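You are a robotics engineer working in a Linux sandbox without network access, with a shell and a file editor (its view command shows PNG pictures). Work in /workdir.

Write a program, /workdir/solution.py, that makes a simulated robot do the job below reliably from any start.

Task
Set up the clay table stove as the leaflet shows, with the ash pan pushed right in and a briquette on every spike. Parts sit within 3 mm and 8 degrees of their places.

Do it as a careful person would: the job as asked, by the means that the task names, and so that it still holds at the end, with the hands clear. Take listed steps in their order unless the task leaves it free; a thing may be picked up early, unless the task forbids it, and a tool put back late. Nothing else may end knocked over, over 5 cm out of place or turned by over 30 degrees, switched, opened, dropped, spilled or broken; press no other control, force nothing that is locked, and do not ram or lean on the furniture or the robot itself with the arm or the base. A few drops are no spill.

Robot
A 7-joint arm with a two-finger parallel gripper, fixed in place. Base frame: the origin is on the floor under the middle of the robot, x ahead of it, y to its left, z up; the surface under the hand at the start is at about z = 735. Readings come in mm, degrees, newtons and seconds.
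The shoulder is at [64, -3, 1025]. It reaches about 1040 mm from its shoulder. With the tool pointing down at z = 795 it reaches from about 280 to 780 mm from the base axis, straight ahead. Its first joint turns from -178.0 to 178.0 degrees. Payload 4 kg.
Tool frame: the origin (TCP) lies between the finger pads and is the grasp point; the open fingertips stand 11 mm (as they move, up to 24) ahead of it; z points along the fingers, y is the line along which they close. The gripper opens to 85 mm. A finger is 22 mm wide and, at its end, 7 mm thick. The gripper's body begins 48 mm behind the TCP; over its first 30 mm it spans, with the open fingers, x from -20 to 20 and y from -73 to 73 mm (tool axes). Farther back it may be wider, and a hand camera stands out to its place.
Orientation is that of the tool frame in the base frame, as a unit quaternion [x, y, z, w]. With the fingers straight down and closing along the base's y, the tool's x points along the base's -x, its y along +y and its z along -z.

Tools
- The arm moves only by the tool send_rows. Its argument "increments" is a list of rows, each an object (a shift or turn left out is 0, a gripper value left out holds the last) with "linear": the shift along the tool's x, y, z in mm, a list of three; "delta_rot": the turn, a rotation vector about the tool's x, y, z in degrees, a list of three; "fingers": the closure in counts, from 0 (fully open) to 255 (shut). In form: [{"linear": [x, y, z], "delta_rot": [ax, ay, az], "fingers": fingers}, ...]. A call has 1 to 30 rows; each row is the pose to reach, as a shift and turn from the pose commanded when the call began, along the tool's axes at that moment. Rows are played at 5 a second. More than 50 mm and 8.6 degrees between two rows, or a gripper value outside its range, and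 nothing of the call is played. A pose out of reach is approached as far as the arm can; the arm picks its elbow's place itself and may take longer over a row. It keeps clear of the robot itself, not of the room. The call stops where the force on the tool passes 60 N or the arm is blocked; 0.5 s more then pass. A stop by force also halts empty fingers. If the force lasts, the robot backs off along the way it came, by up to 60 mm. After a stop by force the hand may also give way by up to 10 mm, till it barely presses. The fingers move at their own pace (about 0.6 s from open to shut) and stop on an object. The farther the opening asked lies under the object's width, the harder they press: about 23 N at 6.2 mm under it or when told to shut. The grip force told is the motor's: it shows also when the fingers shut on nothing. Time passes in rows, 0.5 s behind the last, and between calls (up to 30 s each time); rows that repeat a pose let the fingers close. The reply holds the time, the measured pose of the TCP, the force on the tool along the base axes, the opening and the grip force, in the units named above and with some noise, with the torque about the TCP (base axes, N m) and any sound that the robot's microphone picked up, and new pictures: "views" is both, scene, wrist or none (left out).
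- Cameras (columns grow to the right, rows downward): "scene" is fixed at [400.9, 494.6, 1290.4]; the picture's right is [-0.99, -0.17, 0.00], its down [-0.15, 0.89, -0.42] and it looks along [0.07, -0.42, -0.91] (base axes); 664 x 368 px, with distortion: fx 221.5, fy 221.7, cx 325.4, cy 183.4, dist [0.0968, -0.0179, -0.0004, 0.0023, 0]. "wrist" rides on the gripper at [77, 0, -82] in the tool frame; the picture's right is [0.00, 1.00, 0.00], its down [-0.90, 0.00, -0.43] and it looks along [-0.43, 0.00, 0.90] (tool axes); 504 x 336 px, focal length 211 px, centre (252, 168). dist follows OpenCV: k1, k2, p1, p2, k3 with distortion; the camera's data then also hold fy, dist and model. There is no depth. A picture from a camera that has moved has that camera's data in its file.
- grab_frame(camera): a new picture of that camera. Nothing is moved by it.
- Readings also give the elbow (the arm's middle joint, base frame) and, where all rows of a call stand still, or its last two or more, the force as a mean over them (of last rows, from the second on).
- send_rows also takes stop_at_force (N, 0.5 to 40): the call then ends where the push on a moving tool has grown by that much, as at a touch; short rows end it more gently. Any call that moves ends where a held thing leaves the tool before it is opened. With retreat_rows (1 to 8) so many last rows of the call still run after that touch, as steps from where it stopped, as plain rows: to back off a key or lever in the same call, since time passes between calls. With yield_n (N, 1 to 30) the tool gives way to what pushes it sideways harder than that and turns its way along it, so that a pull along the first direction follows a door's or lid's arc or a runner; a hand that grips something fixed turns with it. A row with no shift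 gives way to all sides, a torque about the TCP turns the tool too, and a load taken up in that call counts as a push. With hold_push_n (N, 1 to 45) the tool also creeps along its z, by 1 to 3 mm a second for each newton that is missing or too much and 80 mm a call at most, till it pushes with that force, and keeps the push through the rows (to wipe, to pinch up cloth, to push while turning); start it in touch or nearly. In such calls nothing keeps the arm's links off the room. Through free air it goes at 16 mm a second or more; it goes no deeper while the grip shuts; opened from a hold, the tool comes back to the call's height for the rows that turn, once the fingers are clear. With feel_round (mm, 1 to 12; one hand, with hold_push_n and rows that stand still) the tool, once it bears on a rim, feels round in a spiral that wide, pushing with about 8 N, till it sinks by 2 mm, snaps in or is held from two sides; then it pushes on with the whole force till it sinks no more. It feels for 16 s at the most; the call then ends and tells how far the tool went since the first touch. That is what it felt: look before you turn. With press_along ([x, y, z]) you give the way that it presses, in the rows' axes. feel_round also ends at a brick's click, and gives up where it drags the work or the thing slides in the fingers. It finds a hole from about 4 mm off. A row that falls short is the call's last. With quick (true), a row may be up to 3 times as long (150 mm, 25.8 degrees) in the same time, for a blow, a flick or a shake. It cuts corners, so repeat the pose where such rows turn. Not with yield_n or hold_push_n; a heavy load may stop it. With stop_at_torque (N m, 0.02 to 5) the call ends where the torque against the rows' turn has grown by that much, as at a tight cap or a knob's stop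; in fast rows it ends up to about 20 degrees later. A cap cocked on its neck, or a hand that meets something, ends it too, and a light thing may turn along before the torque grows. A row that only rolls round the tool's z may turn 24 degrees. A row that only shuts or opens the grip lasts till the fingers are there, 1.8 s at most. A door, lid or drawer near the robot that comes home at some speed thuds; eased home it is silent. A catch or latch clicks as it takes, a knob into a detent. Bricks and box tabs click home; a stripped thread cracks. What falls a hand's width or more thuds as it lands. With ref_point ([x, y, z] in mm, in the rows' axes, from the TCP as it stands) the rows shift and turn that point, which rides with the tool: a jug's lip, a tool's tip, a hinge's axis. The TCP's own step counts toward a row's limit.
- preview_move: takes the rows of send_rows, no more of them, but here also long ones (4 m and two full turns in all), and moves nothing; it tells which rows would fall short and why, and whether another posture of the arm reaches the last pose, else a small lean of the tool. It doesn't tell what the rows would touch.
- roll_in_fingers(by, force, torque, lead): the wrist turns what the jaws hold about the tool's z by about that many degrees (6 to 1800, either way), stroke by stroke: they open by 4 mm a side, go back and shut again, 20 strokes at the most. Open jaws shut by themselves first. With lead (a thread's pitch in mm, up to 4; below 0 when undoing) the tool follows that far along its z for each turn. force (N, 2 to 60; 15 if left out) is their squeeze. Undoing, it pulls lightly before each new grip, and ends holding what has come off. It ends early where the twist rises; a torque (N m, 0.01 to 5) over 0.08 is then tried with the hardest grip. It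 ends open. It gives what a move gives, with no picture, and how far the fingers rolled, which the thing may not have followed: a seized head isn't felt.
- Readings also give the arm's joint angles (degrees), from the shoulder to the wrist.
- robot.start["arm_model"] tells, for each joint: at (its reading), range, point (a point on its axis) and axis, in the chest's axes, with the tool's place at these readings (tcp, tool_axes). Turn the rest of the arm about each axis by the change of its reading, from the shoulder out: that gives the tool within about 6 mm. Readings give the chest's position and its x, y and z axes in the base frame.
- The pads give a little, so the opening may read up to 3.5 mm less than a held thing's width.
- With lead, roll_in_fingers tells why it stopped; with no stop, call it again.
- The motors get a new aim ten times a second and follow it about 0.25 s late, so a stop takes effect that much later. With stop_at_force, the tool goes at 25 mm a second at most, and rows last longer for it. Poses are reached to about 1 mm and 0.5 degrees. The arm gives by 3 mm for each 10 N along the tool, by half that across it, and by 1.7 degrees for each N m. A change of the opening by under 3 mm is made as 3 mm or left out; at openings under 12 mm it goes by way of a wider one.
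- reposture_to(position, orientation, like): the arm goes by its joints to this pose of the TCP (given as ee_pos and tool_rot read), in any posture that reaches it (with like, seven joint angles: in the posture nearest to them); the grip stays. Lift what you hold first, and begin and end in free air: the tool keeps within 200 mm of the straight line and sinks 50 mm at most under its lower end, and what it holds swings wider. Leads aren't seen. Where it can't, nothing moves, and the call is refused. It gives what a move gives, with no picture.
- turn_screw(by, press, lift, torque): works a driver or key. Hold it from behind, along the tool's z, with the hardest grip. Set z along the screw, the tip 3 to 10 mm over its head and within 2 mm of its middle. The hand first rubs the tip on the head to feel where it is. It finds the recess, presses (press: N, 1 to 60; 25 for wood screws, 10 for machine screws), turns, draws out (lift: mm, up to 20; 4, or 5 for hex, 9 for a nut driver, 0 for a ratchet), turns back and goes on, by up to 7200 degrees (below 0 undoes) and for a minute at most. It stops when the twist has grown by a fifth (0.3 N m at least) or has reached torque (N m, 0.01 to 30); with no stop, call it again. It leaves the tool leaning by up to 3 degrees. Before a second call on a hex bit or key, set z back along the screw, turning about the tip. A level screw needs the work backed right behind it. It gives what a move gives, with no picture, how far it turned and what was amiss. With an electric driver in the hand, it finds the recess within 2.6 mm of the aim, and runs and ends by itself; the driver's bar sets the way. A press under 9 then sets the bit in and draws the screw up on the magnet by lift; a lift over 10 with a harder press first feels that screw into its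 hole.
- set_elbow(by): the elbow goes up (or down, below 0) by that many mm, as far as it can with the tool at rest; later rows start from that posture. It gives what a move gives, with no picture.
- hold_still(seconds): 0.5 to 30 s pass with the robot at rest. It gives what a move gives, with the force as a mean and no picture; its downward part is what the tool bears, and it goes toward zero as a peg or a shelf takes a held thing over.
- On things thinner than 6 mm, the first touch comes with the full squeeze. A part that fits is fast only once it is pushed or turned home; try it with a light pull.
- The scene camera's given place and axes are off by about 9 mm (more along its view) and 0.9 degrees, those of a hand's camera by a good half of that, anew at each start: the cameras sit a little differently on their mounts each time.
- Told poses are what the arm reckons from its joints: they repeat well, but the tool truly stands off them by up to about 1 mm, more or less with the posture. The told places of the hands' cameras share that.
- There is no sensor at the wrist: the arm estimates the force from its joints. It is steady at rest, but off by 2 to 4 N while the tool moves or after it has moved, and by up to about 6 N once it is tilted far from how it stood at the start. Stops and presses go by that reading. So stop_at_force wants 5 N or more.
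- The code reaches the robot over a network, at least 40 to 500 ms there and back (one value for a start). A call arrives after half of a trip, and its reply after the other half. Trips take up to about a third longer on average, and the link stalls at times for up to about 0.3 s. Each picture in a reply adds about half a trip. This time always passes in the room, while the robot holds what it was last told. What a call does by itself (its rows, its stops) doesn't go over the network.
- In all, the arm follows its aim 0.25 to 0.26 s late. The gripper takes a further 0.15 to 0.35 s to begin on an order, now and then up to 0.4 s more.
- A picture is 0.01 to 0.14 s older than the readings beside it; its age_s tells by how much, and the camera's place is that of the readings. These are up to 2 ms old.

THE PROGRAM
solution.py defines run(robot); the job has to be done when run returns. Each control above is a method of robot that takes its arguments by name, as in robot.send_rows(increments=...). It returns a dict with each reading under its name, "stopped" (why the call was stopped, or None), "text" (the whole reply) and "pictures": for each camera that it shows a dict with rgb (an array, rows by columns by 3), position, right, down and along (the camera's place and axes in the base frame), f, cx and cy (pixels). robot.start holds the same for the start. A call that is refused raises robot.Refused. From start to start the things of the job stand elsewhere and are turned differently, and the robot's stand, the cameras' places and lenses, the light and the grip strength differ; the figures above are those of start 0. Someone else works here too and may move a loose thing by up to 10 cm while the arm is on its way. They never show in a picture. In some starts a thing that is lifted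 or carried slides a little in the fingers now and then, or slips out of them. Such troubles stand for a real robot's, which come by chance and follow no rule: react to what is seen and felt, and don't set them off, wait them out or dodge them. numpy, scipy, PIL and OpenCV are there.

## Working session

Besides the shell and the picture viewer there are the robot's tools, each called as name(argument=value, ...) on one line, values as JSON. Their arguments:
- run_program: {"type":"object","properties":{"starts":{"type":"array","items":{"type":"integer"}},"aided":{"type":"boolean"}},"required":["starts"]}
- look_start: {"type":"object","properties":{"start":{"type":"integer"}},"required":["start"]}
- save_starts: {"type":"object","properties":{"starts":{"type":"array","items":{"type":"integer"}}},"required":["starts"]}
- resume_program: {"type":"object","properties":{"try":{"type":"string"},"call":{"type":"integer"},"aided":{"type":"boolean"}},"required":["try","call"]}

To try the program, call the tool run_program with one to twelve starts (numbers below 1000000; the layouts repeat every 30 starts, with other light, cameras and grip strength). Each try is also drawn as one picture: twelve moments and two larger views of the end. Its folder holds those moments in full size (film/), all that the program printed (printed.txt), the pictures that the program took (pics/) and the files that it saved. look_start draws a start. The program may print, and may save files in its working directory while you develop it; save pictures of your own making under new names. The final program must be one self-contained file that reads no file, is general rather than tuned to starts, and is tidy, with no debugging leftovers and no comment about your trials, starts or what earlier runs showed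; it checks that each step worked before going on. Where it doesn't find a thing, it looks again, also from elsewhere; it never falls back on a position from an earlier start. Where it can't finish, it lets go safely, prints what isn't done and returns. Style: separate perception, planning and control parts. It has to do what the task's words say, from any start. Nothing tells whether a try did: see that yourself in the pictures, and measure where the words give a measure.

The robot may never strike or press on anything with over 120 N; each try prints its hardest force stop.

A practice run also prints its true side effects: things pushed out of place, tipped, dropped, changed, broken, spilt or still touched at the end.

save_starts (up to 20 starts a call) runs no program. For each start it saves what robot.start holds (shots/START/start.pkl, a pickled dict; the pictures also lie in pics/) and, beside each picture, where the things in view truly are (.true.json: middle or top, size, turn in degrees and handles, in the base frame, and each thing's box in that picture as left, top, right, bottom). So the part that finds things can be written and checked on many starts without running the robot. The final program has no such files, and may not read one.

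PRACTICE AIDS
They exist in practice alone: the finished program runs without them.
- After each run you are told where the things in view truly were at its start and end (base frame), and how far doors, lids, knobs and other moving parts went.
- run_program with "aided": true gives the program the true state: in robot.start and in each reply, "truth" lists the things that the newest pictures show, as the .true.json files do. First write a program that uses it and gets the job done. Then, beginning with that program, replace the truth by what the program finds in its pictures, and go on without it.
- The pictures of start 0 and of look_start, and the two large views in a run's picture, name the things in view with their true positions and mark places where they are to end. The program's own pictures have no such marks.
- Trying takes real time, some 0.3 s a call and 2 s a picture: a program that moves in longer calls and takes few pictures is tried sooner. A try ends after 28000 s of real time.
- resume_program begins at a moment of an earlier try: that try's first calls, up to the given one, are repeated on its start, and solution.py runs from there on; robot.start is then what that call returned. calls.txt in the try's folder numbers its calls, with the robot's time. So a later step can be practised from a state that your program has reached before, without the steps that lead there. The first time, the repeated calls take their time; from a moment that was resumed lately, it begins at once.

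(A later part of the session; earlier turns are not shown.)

run_program(starts=[300,301,302,303,304,305,306,307,308,309,310,311])

```text
start 300: the program ran to its end; ended at 693 s after 346 calls; force stops 0; side effects: none; picture: runs/055_start300/film.png
truly, at the start (base frame, mm): ash pan middle [540.0, 111.0, 760.0], turned 0.0 degrees; spiked grate middle [702.0, 59.0, 776.0], turned -60.0 degrees; short charcoal briquette middle [506.0, -113.0, 771.0], turned 32.0 degrees; short charcoal briquette middle [595.0, -96.0, 771.0], turned -79.0 degrees; short charcoal briquette middle [665.0, -96.0, 771.0], turned -68.0 degrees; short charcoal briquette middle [735.0, -96.0, 771.0], turned -57.0 degrees; short charcoal briquette middle [520.0, -26.0, 771.0], turned -46.0 degrees; short charcoal briquette middle [588.0, -31.0, 771.0], turned -35.0 degrees; pan rest middle [566.0, 461.0, 758.0], turned 67.0 degrees; pan rest middle [460.0, 510.0, 748.0], turned 141.0 degrees; pan rest middle [508.0, 372.0, 758.0], turned -90.0 degrees; domed grill pan middle [635.0, 660.0, 775.0], turned -90.0 degrees
truly, at the end (base frame, mm): ash pan middle [633.0, 295.0, 772.0], turned -90.0 degrees; short charcoal briquette middle [645.0, 248.0, 822.0], turned 30.0 degrees; short charcoal briquette middle [619.0, 295.0, 822.0], turned -31.0 degrees; pan rest middle [672.0, 196.0, 858.0], turned 171.0 degrees; domed grill pan middle [671.0, 294.0, 901.0], turned -90.0 degrees; clay table stove middle [672.0, 294.0, 801.0], turned -90.0 degrees; stove kit board middle [640.0, 294.0, 748.0], turned -90.0 degrees
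The stove is set up.

start 301: the program ran to its end; ended at 662 s after 349 calls; force stops 0; side effects: none; picture: runs/055_start301/film.png
truly, at the start (base frame, mm): ash pan middle [590.0, 111.0, 760.0], turned 0.0 degrees; spiked grate middle [752.0, 59.0, 776.0], turned -60.0 degrees; short charcoal briquette middle [575.0, -96.0, 771.0], turned -90.0 degrees; short charcoal briquette middle [645.0, -96.0, 771.0], turned -79.0 degrees; short charcoal briquette middle [715.0, -96.0, 771.0], turned -68.0 degrees; short charcoal briquette middle [785.0, -96.0, 771.0], turned -57.0 degrees; short charcoal briquette middle [480.0, 44.0, 761.0], turned 172.0 degrees; short charcoal briquette middle [638.0, -31.0, 771.0], turned -35.0 degrees; pan rest middle [482.0, 546.0, 748.0], turned -177.0 degrees; pan rest middle [622.0, 440.0, 758.0], turned -61.0 degrees; pan rest middle [558.0, 372.0, 758.0], turned -90.0 degrees; domed grill pan middle [688.0, 599.0, 775.0], turned 0.0 degrees
truly, at the end (base frame, mm): ash pan middle [684.0, 294.0, 772.0], turned -90.0 degrees; short charcoal briquette middle [695.0, 340.0, 822.0], turned -30.0 degrees; short charcoal briquette middle [668.0, 294.0, 822.0], turned 150.0 degrees; pan rest middle [637.0, 344.0, 858.0], turned 153.0 degrees; domed grill pan middle [723.0, 293.0, 901.0], turned -90.0 degrees; clay table stove middle [722.0, 294.0, 801.0], turned -90.0 degrees; stove kit board middle [690.0, 294.0, 748.0], turned -90.0 degrees
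The stove is set up.

start 302: the program ran to its end; ended at 1018 s after 471 calls; force stops 0; side effects: none; picture: runs/055_start302/film.png
truly, at the start (base frame, mm): ash pan middle [485.0, 70.0, 757.0], turned 92.0 degrees; spiked grate middle [752.0, 9.0, 776.0], turned -60.0 degrees; short charcoal briquette middle [546.0, -154.0, 771.0], turned -104.0 degrees; short charcoal briquette middle [645.0, -146.0, 771.0], turned -79.0 degrees; short charcoal briquette middle [715.0, -146.0, 771.0], turned -68.0 degrees; short charcoal briquette middle [785.0, -146.0, 771.0], turned -57.0 degrees; short charcoal briquette middle [495.0, 3.0, 752.0], turned 91.0 degrees; short charcoal briquette middle [638.0, -81.0, 771.0], turned -35.0 degrees; pan rest middle [467.0, 451.0, 748.0], turned -53.0 degrees; pan rest middle [558.0, 378.0, 758.0], turned -90.0 degrees; pan rest middle [558.0, 322.0, 758.0], turned -90.0 degrees; domed grill pan middle [713.0, 577.0, 775.0], turned -83.0 degrees
truly, at the end (base frame, mm): ash pan middle [684.0, 244.0, 772.0], turned -90.0 degrees; pan rest middle [637.0, 293.0, 858.0], turned -90.0 degrees; domed grill pan middle [722.0, 244.0, 901.0], turned -90.0 degrees; clay table stove middle [722.0, 244.0, 801.0], turned -90.0 degrees; stove kit board middle [690.0, 244.0, 748.0], turned -90.0 degrees
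The stove is set up.

start 303: the program ran to its end; ended at 795 s after 437 calls; force stops 0; side effects: none; picture: runs/055_start303/film.png
truly, at the start (base frame, mm): ash pan middle [590.0, 11.0, 760.0], turned 0.0 degrees; spiked grate middle [752.0, -41.0, 776.0], turned -60.0 degrees; short charcoal briquette middle [575.0, -196.0, 771.0], turned -90.0 degrees; short charcoal briquette middle [645.0, -196.0, 771.0], turned -79.0 degrees; short charcoal briquette middle [715.0, -196.0, 771.0], turned -68.0 degrees; short charcoal briquette middle [817.0, -207.0, 771.0], turned 38.0 degrees; short charcoal briquette middle [570.0, -126.0, 771.0], turned -46.0 degrees; short charcoal briquette middle [638.0, -131.0, 771.0], turned -35.0 degrees; pan rest middle [553.0, 332.0, 758.0], turned 28.0 degrees; pan rest middle [485.0, 430.0, 748.0], turned 34.0 degrees; pan rest middle [558.0, 272.0, 758.0], turned -90.0 degrees; domed grill pan middle [708.0, 576.0, 775.0], turned -61.0 degrees; clay table stove middle [722.0, 194.0, 801.0], turned -90.0 degrees; stove kit board middle [690.0, 194.0, 748.0], turned -90.0 degrees
truly, at the end (base frame, mm): ash pan middle [683.0, 193.0, 772.0], turned -90.0 degrees; pan rest middle [723.0, 95.0, 858.0], turned -2.0 degrees; domed grill pan middle [722.0, 193.0, 901.0], turned -91.0 degrees; clay table stove middle [722.0, 194.0, 801.0], turned -90.0 degrees; stove kit board middle [690.0, 194.0, 748.0], turned -90.0 degrees
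The stove is set up.

start 304: the program ran to its end; ended at 776 s after 391 calls; force stops 0; side effects: none; picture: runs/055_start304/film.png
truly, at the start (base frame, mm): ash pan middle [540.0, 11.0, 760.0], turned 0.0 degrees; spiked grate middle [702.0, -41.0, 776.0], turned -60.0 degrees; short charcoal briquette middle [525.0, -196.0, 771.0], turned -90.0 degrees; short charcoal briquette middle [595.0, -196.0, 771.0], turned -79.0 degrees; short charcoal briquette middle [665.0, -196.0, 771.0], turned -68.0 degrees; short charcoal briquette middle [745.0, -222.0, 771.0], turned -120.0 degrees; short charcoal briquette middle [520.0, -126.0, 771.0], turned -46.0 degrees; short charcoal briquette middle [588.0, -131.0, 771.0], turned -35.0 degrees; pan rest middle [508.0, 384.0, 758.0], turned -90.0 degrees; pan rest middle [442.0, 419.0, 748.0], turned 102.0 degrees; pan rest middle [508.0, 272.0, 758.0], turned -90.0 degrees; domed grill pan middle [638.0, 499.0, 775.0], turned 0.0 degrees
truly, at the end (base frame, mm): ash pan middle [633.0, 193.0, 772.0], turned -90.0 degrees; domed grill pan middle [673.0, 194.0, 901.0], turned -90.0 degrees; clay table stove middle [672.0, 194.0, 801.0], turned -90.0 degrees; stove kit board middle [640.0, 194.0, 748.0], turned -90.0 degrees
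grate: a move was stopped (stopped in row 5: the held thing left the tool; the commanded pose is now the measured one)
briquette 4: things are not where they were around the briquette
The stove is set up.

start 305: the program ran to its end; ended at 671 s after 332 calls; force stops 0; side effects: none; picture: runs/055_start305/film.png
truly, at the start (base frame, mm): ash pan middle [540.0, -39.0, 760.0], turned 0.0 degrees; spiked grate middle [702.0, -91.0, 776.0], turned -60.0 degrees; short charcoal briquette middle [525.0, -246.0, 771.0], turned -90.0 degrees; short charcoal briquette middle [595.0, -246.0, 771.0], turned -79.0 degrees; short charcoal briquette middle [665.0, -246.0, 771.0], turned -68.0 degrees; short charcoal briquette middle [735.0, -246.0, 771.0], turned -57.0 degrees; short charcoal briquette middle [454.0, -126.0, 761.0], turned -46.0 degrees; short charcoal briquette middle [588.0, -181.0, 771.0], turned -35.0 degrees; pan rest middle [437.0, 382.0, 748.0], turned -143.0 degrees; pan rest middle [508.0, 278.0, 758.0], turned -90.0 degrees; pan rest middle [423.0, 8.0, 748.0], turned 42.0 degrees; domed grill pan middle [638.0, 449.0, 775.0], turned 0.0 degrees
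truly, at the end (base frame, mm): ash pan middle [633.0, 145.0, 772.0], turned -90.0 degrees; pan rest middle [673.0, 45.0, 858.0], turned 42.0 degrees; domed grill pan middle [672.0, 143.0, 901.0], turned -91.0 degrees; clay table stove middle [672.0, 144.0, 801.0], turned -90.0 degrees; stove kit board middle [640.0, 144.0, 748.0], turned -90.0 degrees
The stove is set up.

start 306: the program ran to its end; ended at 738 s after 377 calls; force stops 0; side effects: none; picture: runs/055_start306/film.png
truly, at the start (base frame, mm): ash pan middle [540.0, 61.0, 760.0], turned 0.0 degrees; spiked grate middle [702.0, 9.0, 776.0], turned -60.0 degrees; short charcoal briquette middle [523.0, -155.0, 771.0], turned -86.0 degrees; short charcoal briquette middle [595.0, -146.0, 771.0], turned -79.0 degrees; short charcoal briquette middle [665.0, -146.0, 771.0], turned -68.0 degrees; short charcoal briquette middle [735.0, -146.0, 771.0], turned -57.0 degrees; short charcoal briquette middle [520.0, -76.0, 771.0], turned -46.0 degrees; short charcoal briquette middle [588.0, -81.0, 771.0], turned -35.0 degrees; pan rest middle [523.0, 372.0, 758.0], turned -2.0 degrees; pan rest middle [427.0, 477.0, 748.0], turned -61.0 degrees; pan rest middle [508.0, 322.0, 758.0], turned -90.0 degrees; domed grill pan middle [638.0, 549.0, 775.0], turned 0.0 degrees; clay table stove middle [672.0, 244.0, 801.0], turned -90.0 degrees; stove kit board middle [640.0, 244.0, 748.0], turned -90.0 degrees
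truly, at the end (base frame, mm): ash pan middle [633.0, 244.0, 772.0], turned -90.0 degrees; short charcoal briquette middle [645.0, 197.0, 822.0], turned 30.0 degrees; pan rest middle [672.0, 144.0, 858.0], turned -32.0 degrees; domed grill pan middle [672.0, 243.0, 901.0], turned -91.0 degrees; clay table stove middle [672.0, 244.0, 801.0], turned -90.0 degrees; stove kit board middle [640.0, 244.0, 748.0], turned -90.0 degrees
briquette 6: a move was stopped (stopped in row 5: the held thing left the tool; the commanded pose is now the measured one)
The stove is set up.

start 307: the program ran to its end; ended at 737 s after 356 calls; force stops 0; side effects: none; picture: runs/055_start307/film.png
truly, at the start (base frame, mm): ash pan middle [490.0, 11.0, 760.0], turned 0.0 degrees; spiked grate middle [652.0, -41.0, 776.0], turned -60.0 degrees; short charcoal briquette middle [445.0, -173.0, 771.0], turned -49.0 degrees; short charcoal briquette middle [545.0, -196.0, 771.0], turned -79.0 degrees; short charcoal briquette middle [615.0, -196.0, 771.0], turned -68.0 degrees; short charcoal briquette middle [693.0, -206.0, 771.0], turned 34.0 degrees; short charcoal briquette middle [395.0, -82.0, 761.0], turned 33.0 degrees; short charcoal briquette middle [538.0, -131.0, 771.0], turned -35.0 degrees; pan rest middle [386.0, 421.0, 748.0], turned -145.0 degrees; pan rest middle [521.0, 334.0, 758.0], turned 98.0 degrees; pan rest middle [458.0, 272.0, 758.0], turned -90.0 degrees; domed grill pan middle [584.0, 586.0, 775.0], turned 85.0 degrees; clay table stove middle [622.0, 194.0, 801.0], turned -90.0 degrees; stove kit board middle [590.0, 194.0, 748.0], turned -90.0 degrees
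truly, at the end (base frame, mm): ash pan middle [583.0, 195.0, 772.0], turned -90.0 degrees; domed grill pan middle [623.0, 194.0, 901.0], turned 90.0 degrees; clay table stove middle [622.0, 194.0, 801.0], turned -90.0 degrees; stove kit board middle [590.0, 194.0, 748.0], turned -90.0 degrees
truly, parts that move: brown carton left wall turns from 90 (shut) to 0 (open) degrees: 2 at the start, 2 to 2 on the way, 2 at the end
The stove is set up.

start 308: the program ran to its end; ended at 708 s after 353 calls; force stops 0; side effects: none; picture: runs/055_start308/film.png
truly, at the start (base frame, mm): ash pan middle [540.0, 111.0, 760.0], turned 0.0 degrees; spiked grate middle [702.0, 59.0, 776.0], turned -60.0 degrees; short charcoal briquette middle [503.0, -95.0, 771.0], turned -105.0 degrees; short charcoal briquette middle [595.0, -96.0, 771.0], turned -79.0 degrees; short charcoal briquette middle [665.0, -96.0, 771.0], turned -68.0 degrees; short charcoal briquette middle [735.0, -96.0, 771.0], turned -57.0 degrees; short charcoal briquette middle [520.0, -26.0, 771.0], turned -46.0 degrees; short charcoal briquette middle [588.0, -31.0, 771.0], turned -35.0 degrees; pan rest middle [434.0, 545.0, 748.0], turned -87.0 degrees; pan rest middle [508.0, 428.0, 758.0], turned -90.0 degrees; pan rest middle [508.0, 372.0, 758.0], turned -90.0 degrees; domed grill pan middle [638.0, 599.0, 775.0], turned 0.0 degrees; clay table stove middle [672.0, 294.0, 801.0], turned -90.0 degrees; stove kit board middle [640.0, 294.0, 748.0], turned -90.0 degrees
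truly, at the end (base frame, mm): ash pan middle [633.0, 295.0, 772.0], turned -90.0 degrees; short charcoal briquette middle [645.0, 247.0, 822.0], turned 31.0 degrees; short charcoal briquette middle [618.0, 294.0, 822.0], turned -30.0 degrees; pan rest middle [672.0, 195.0, 858.0], turned -87.0 degrees; domed grill pan middle [672.0, 292.0, 901.0], turned -90.0 degrees; clay table stove middle [672.0, 294.0, 801.0], turned -90.0 degrees; stove kit board middle [640.0, 294.0, 748.0], turned -90.0 degrees
The stove is set up.

start 309: the program ran to its end; ended at 827 s after 380 calls; force stops 0; side effects: none; picture: runs/055_start309/film.png
truly, at the start (base frame, mm): ash pan middle [490.0, -39.0, 760.0], turned 0.0 degrees; spiked grate middle [652.0, -91.0, 776.0], turned -60.0 degrees; short charcoal briquette middle [475.0, -246.0, 771.0], turned -90.0 degrees; short charcoal briquette middle [545.0, -246.0, 771.0], turned -79.0 degrees; short charcoal briquette middle [615.0, -246.0, 771.0], turned -68.0 degrees; short charcoal briquette middle [693.0, -277.0, 771.0], turned 96.0 degrees; short charcoal briquette middle [401.0, -122.0, 761.0], turned 112.0 degrees; short charcoal briquette middle [538.0, -181.0, 771.0], turned -35.0 degrees; pan rest middle [403.0, 364.0, 748.0], turned 92.0 degrees; pan rest middle [458.0, 278.0, 758.0], turned -90.0 degrees; pan rest middle [458.0, 222.0, 758.0], turned -90.0 degrees; domed grill pan middle [588.0, 449.0, 775.0], turned 0.0 degrees; clay table stove middle [622.0, 144.0, 801.0], turned -90.0 degrees; stove kit board middle [590.0, 144.0, 748.0], turned -90.0 degrees
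truly, at the end (base frame, mm): ash pan middle [583.0, 144.0, 772.0], turned -90.0 degrees; pan rest middle [537.0, 194.0, 858.0], turned -60.0 degrees; domed grill pan middle [623.0, 143.0, 901.0], turned -90.0 degrees; clay table stove middle [622.0, 144.0, 801.0], turned -90.0 degrees; stove kit board middle [590.0, 144.0, 748.0], turned -90.0 degrees
briquette 1: things are not where they were around the briquette
The stove is set up.

start 310: the program ran to its end; ended at 741 s after 347 calls; force stops 0; side effects: none; picture: runs/055_start310/film.png
truly, at the start (base frame, mm): ash pan middle [490.0, 11.0, 760.0], turned 0.0 degrees; spiked grate middle [652.0, -41.0, 776.0], turned -60.0 degrees; short charcoal briquette middle [475.0, -196.0, 771.0], turned -90.0 degrees; short charcoal briquette middle [545.0, -196.0, 771.0], turned -79.0 degrees; short charcoal briquette middle [615.0, -196.0, 771.0], turned -68.0 degrees; short charcoal briquette middle [707.0, -229.0, 771.0], turned 62.0 degrees; short charcoal briquette middle [470.0, -126.0, 771.0], turned -46.0 degrees; short charcoal briquette middle [538.0, -131.0, 771.0], turned -35.0 degrees; pan rest middle [369.0, 414.0, 748.0], turned -58.0 degrees; pan rest middle [538.0, 368.0, 758.0], turned -48.0 degrees; pan rest middle [458.0, 272.0, 758.0], turned -90.0 degrees; domed grill pan middle [613.0, 547.0, 775.0], turned -177.0 degrees; clay table stove middle [622.0, 194.0, 801.0], turned -90.0 degrees; stove kit board middle [590.0, 194.0, 748.0], turned -90.0 degrees
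truly, at the end (base frame, mm): ash pan middle [583.0, 193.0, 772.0], turned -90.0 degrees; pan rest middle [622.0, 95.0, 858.0], turned -120.0 degrees; domed grill pan middle [623.0, 194.0, 901.0], turned 91.0 degrees; clay table stove middle [622.0, 194.0, 801.0], turned -90.0 degrees; stove kit board middle [590.0, 194.0, 748.0], turned -90.0 degrees
The stove is set up.

start 311: the program ran to its end; ended at 791 s after 364 calls; force stops 0; side effects: none; picture: runs/055_start311/film.png
truly, at the start (base frame, mm): ash pan middle [540.0, 61.0, 760.0], turned 0.0 degrees; spiked grate middle [702.0, 9.0, 776.0], turned -60.0 degrees; short charcoal briquette middle [525.0, -146.0, 771.0], turned -90.0 degrees; short charcoal briquette middle [595.0, -146.0, 771.0], turned -79.0 degrees; short charcoal briquette middle [659.0, -155.0, 771.0], turned 29.0 degrees; short charcoal briquette middle [735.0, -146.0, 771.0], turned -57.0 degrees; short charcoal briquette middle [520.0, -76.0, 771.0], turned -46.0 degrees; short charcoal briquette middle [588.0, -81.0, 771.0], turned -35.0 degrees; pan rest middle [508.0, 434.0, 758.0], turned -90.0 degrees; pan rest middle [437.0, 464.0, 748.0], turned -59.0 degrees; pan rest middle [466.0, 58.0, 748.0], turned 1.0 degrees; domed grill pan middle [638.0, 549.0, 775.0], turned 0.0 degrees
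truly, at the end (base frame, mm): ash pan middle [633.0, 244.0, 772.0], turned -90.0 degrees; pan rest middle [587.0, 293.0, 858.0], turned -88.0 degrees; domed grill pan middle [673.0, 243.0, 901.0], turned -90.0 degrees; clay table stove middle [672.0, 244.0, 801.0], turned -90.0 degrees; stove kit board middle [640.0, 244.0, 748.0], turned -90.0 degrees
briquette 3: the fingers did not close on the briquette
The stove is set up.
```

```bash
cd /workdir && ls runs | tail -14 && ls runs/055_start300 runs/055_start300/film && ls runs/055_start300/pics | tail -12 && cat dev/lib.py | head -120
```

```text
054_start235
054_start239
055_start300
055_start301
055_start302
055_start303
055_start304
055_start305
055_start306
055_start307
055_start308
055_start309
055_start310
055_start311
runs/055_start300:
calls.txt
film
film.png
pics
printed.txt
solution.py

runs/055_start300/film:
00_0s.png
01_29s.png
02_55s.png
03_110s.png
04_149s.png
05_187s.png
06_248s.png
07_307s.png
08_384s.png
09_475s.png
10_586s.png
11_693s.png
364_wrist.json
364_wrist.png
368_wrist.json
368_wrist.png
370_wrist.json
370_wrist.png
384_wrist.json
384_wrist.png
387_wrist.json
387_wrist.png
389_wrist.json
389_wrist.png
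import pickle,glob,time,sys
exec(open('/workdir/src/a_geometry.py').read()+open('/workdir/src/b_models.py').read()+open('/workdir/src/c_perception.py').read())
np.set_printoptions(precision=2,suppress=True,linewidth=200)
def toolpose(r):
    p=shift(*r['ee_pos']);p[:3,:3]=Rotation.from_quat(r['tool_rot']).as_matrix();return p
def load(s):
    sh=pickle.load(open(f'/workdir/runs/015_start{s}/shots.pkl','rb'))
    cam=Camera(sh[0]['pic'],toolpose(sh[0]['reading']))
    for x in sh: x['view']=View(x['pic'],toolpose(x['reading']),x['reading']['opening'],cam)
    truth={}
    for x in sh:
        for t in x['truth']: truth[(t['name'],tuple(t['centre']))]=t
    return sh,cam,list(truth.values())
def draw(view,things,k=2,gamma=.8,hand=False):
    im=cv2.resize((255*(view.image/255)**gamma).astype(np.uint8),None,fx=k,fy=k,interpolation=cv2.INTER_CUBIC)[...,::-1].copy()
    P=lambda u:tuple(np.round(((u+.5)*k-.5)*16).astype(int))
    for t in things:
        m=view.match(t,[o for o in things if o is not t],1.5)
        if m is None: continue
        for u,o,d in zip(view.project(m.points),m.offsets,m.distinct):
            v=d*np.exp(-(o/.8)**2)
            cv2.circle(im,P(u),18,(0,int(255*v),int(255*(1-v))),-1,cv2.LINE_AA,4)
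    if hand:
        for s in view.hand.shape.solids:
            h=cv2.convexHull(((view.project(apply(view.hand.pose,s)).clip(-4000,4000)+.5)*k).astype(np.int32));cv2.polylines(im,[h],True,(255,255,0),1)
    return im
def grid(ims,cols,out='/workdir/pics/v.png'):
    ims=list(ims)
    while len(ims)%cols: ims.append(ims[0]*0)
    cv2.imwrite(out,np.vstack([np.hstack(ims[i:i+cols]) for i in range(0,len(ims),cols)]))
CAL0=None
def single(f,cal=True):
    d=pickle.load(open(f'/workdir/runs/{f}.pkl','rb'));tool=toolpose(d['state'])
    cam=Camera(d['pictures']['wrist'],tool)
    if cal:
        m=shift(77,0,-82);m[:3,:3]=Rotation.from_matrix(np.array([[0,1,0],[-.9026,0,-.4305],[-.4305,0,.9026]]).T).as_matrix()
        cam.mount=m@shift(4.34,.97,-4.63)@turn(.04,.52,-.16)
    return View(d['pictures']['wrist'],tool,d['state']['opening'],cam),d.get('truth') or pickle.load(open('/workdir/runs/007_start0/ash_pre.pkl','rb'))['truth']
SH={'ash pan':(ASH_PAN,90),'spiked grate':(GRATE,90),'short charcoal briquette':(BRIQUETTE,30),'pan rest':(REST,0),'domed grill pan':(GRILL_PAN,0),'clay table stove':(STOVE,90)}
def from_truth(truth):
    out=[]
    for t in truth:
        if t['name'] in SH:
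            S,o=SH[t['name']];p=shift(*t['centre'])@turn(z=t['yaw']+o)@shift(*-S.centre)
            if S is STOVE: p=shift(*t['centre'][:2],745)
            out.append(Thing(S,p));out[-1].t=t
    return out
def support(t,v,o): return rated(t,v,o).support
class _Cam: pass
def runviews(name):
    V=pickle.load(open(f'/workdir/runs/{name}/views.pkl','rb'));cam=_Cam();cam.mount=V[-1]['mount'];out=[]
    for x in V:
        v=View(x['image'],x['tool'],x['opening'],cam);v.truth=x['truth'];v.call=x['call'];v.opening=x['opening'];out.append(v)
    return out
def raw(view,k=2,gamma=.6):
    return cv2.resize((255*(view.image/255)**gamma).astype(np.uint8),None,fx=k,fy=k,interpolation=cv2.INTER_CUBIC)[...,::-1].copy()
import json
def picviews(run):
    fs=sorted(glob.glob(f'/workdir/runs/{run}/pics/*_wrist.json'));P=[]
    for f in fs:
        j=json.load(open(f));j['rgb']=cv2.imread(f[:-5]+'.png')[...,::-1].copy();P.append(j)
    s=run.split('start')[1]
    def told(j):
        p=shift(*j['position']);p[:3,:3]=Rotation.from_matrix(np.array([j['right'],j['down'],j['along']]).T).as_matrix();return p
    m=shift(77,0,-82);m[:3,:3]=Rotation.from_matrix(np.array([[0,1,0],[-.9026,0,-.4305],[-.4305,0,.9026]]).T).as_matrix()
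    cam=_Cam();cam.mount=m
    return [View(j,told(j)@inverse(m),85,cam) for j in P[1:]],cam
```

View /workdir/runs/055_start300/film.png

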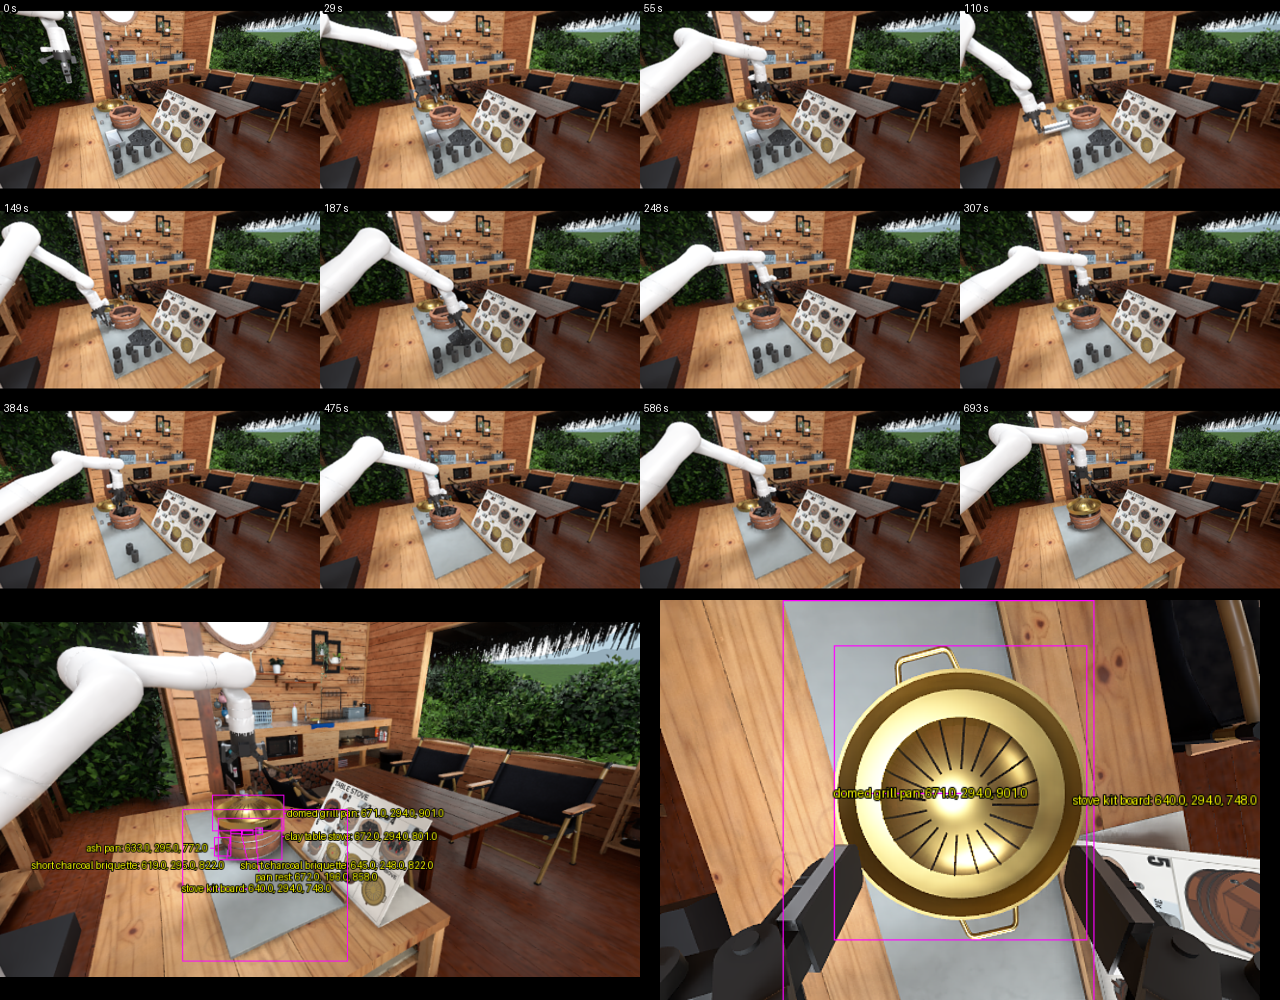

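```bash
cd /workdir && cmp solution.py runs/055_start300/solution.py && cp solution.py old/solution_v6_final.py; grep -n "def \|^class " src/e_control.py; tail -60 runs/055_start300/calls.txt | cut -c1-160
```

```text
7:class Setback(Exception):
11:class OutOfReach(Setback):
15:class Arm:
22:    def __init__(self, robot):
29:    def pose(self):
35:    def opening(self):
39:    def azimuth(self):
43:    def is_twisted(self):
47:    def _play(self, poses, opening=None, **options):
66:    def _line(self, start, end, step):
74:        def pose_at(share):
84:    def move(self, *stations, step=45.0, opening=None):
96:    def settle_at(self, pose):
103:    def feel_to(self, pose, last=10.0, force=8.0):
114:    def feel_round(self, radius=4.0, force=10.0):
119:    def set_opening(self, opening):
122:    def look(self):
126:    def straighten(self, height):
140:    def camera_at(self, position, orientation):
144:    def vantage(self, target, side, away, lean=25):
154:class Job:
164:    def __init__(self, robot):
172:    def lowest(self, tool):
179:    def overhead(self, tool):
185:    def untwist(self):
192:    def travel(self, tool, opening=None):
197:    def look_from(self, tool):
204:    def sweep(self, stations):
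211:    def look_around(self, target, stations):
223:    def look_into_stove(self):
227:    def look_at_slot(self):
231:    def look_round_stove(self):
235:    def study_stove(self, stove):
240:    def find_bench(self):
258:    def find_stove_again(self, views):
269:    def find_again(self):
286:    def study_small_things(self, is_doubtful):
296:    def take(self, thing, grip):
311:    def close_on(self, thing, grip, above):
326:    def back_off(self, grip):
329:    def has_hold(self):
332:    def check_hold(self):
336:    def measure_grasp(self):
349:    def take_bearings(self):
357:    def tool_for(self, pose):
361:    def lift(self):
365:    def carry(self, goal, lead):
381:    def line_up(self, goal, lead):
400:    def lower(self, end, last):
409:    def put(self, goal, lead, on_peg=False):
430:    def let_go(self):
438:    def make_way(self, things):
447:    def free_hand(self):
465:    def open_seats(self):
468:    def push_home(self, thing, seat):
482:    def inspect(self, seat, left):
497:    def passes_review(self):
513:    def attempt(self, seat):
542:    def set_up(self):
562:def run(robot):
287 575.9 s send_rows
288 577.8 s send_rows
289 578.6 s send_rows
290 579.9 s send_rows
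291 581.0 s send_rows
292 582.0 s send_rows
293 583.1 s send_rows
294 586.4 s send_rows
295 588.1 s send_rows
296 590.1 s send_rows
297 591.6 s send_rows
298 592.5 s send_rows
299 595.1 s send_rows
300 596.0 s send_rows
301 599.8 s send_rows
302 600.6 s send_rows
303 603.0 s send_rows
304 606.6 s reposture_to
305 611.8 s send_rows
306 612.7 s send_rows
307 617.1 s send_rows
308 618.0 s send_rows
309 622.3 s send_rows
310 623.2 s send_rows
311 631.7 s send_rows
312 633.1 s send_rows
313 634.0 s send_rows
314 635.2 s send_rows
315 636.3 s send_rows
316 638.7 s send_rows
317 641.4 s send_rows
318 643.1 s send_rows
319 646.3 s send_rows
320 651.2 s send_rows
321 652.1 s send_rows
322 654.0 s send_rows
323 658.0 s send_rows
324 659.2 s send_rows
325 660.1 s send_rows
326 662.0 s send_rows
327 662.9 s send_rows
328 664.9 s send_rows
329 666.0 s send_rows
330 667.0 s send_rows
331 668.1 s send_rows
332 669.6 s send_rows
333 670.5 s send_rows
334 671.6 s send_rows
335 672.6 s send_rows
336 673.7 s send_rows
337 675.9 s send_rows
338 677.6 s send_rows
339 679.6 s send_rows
340 681.9 s send_rows
341 682.8 s send_rows
342 686.0 s send_rows
343 686.8 s send_rows
344 690.1 s send_rows
345 691.0 s send_rows
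346 692.7 s send_rows
```

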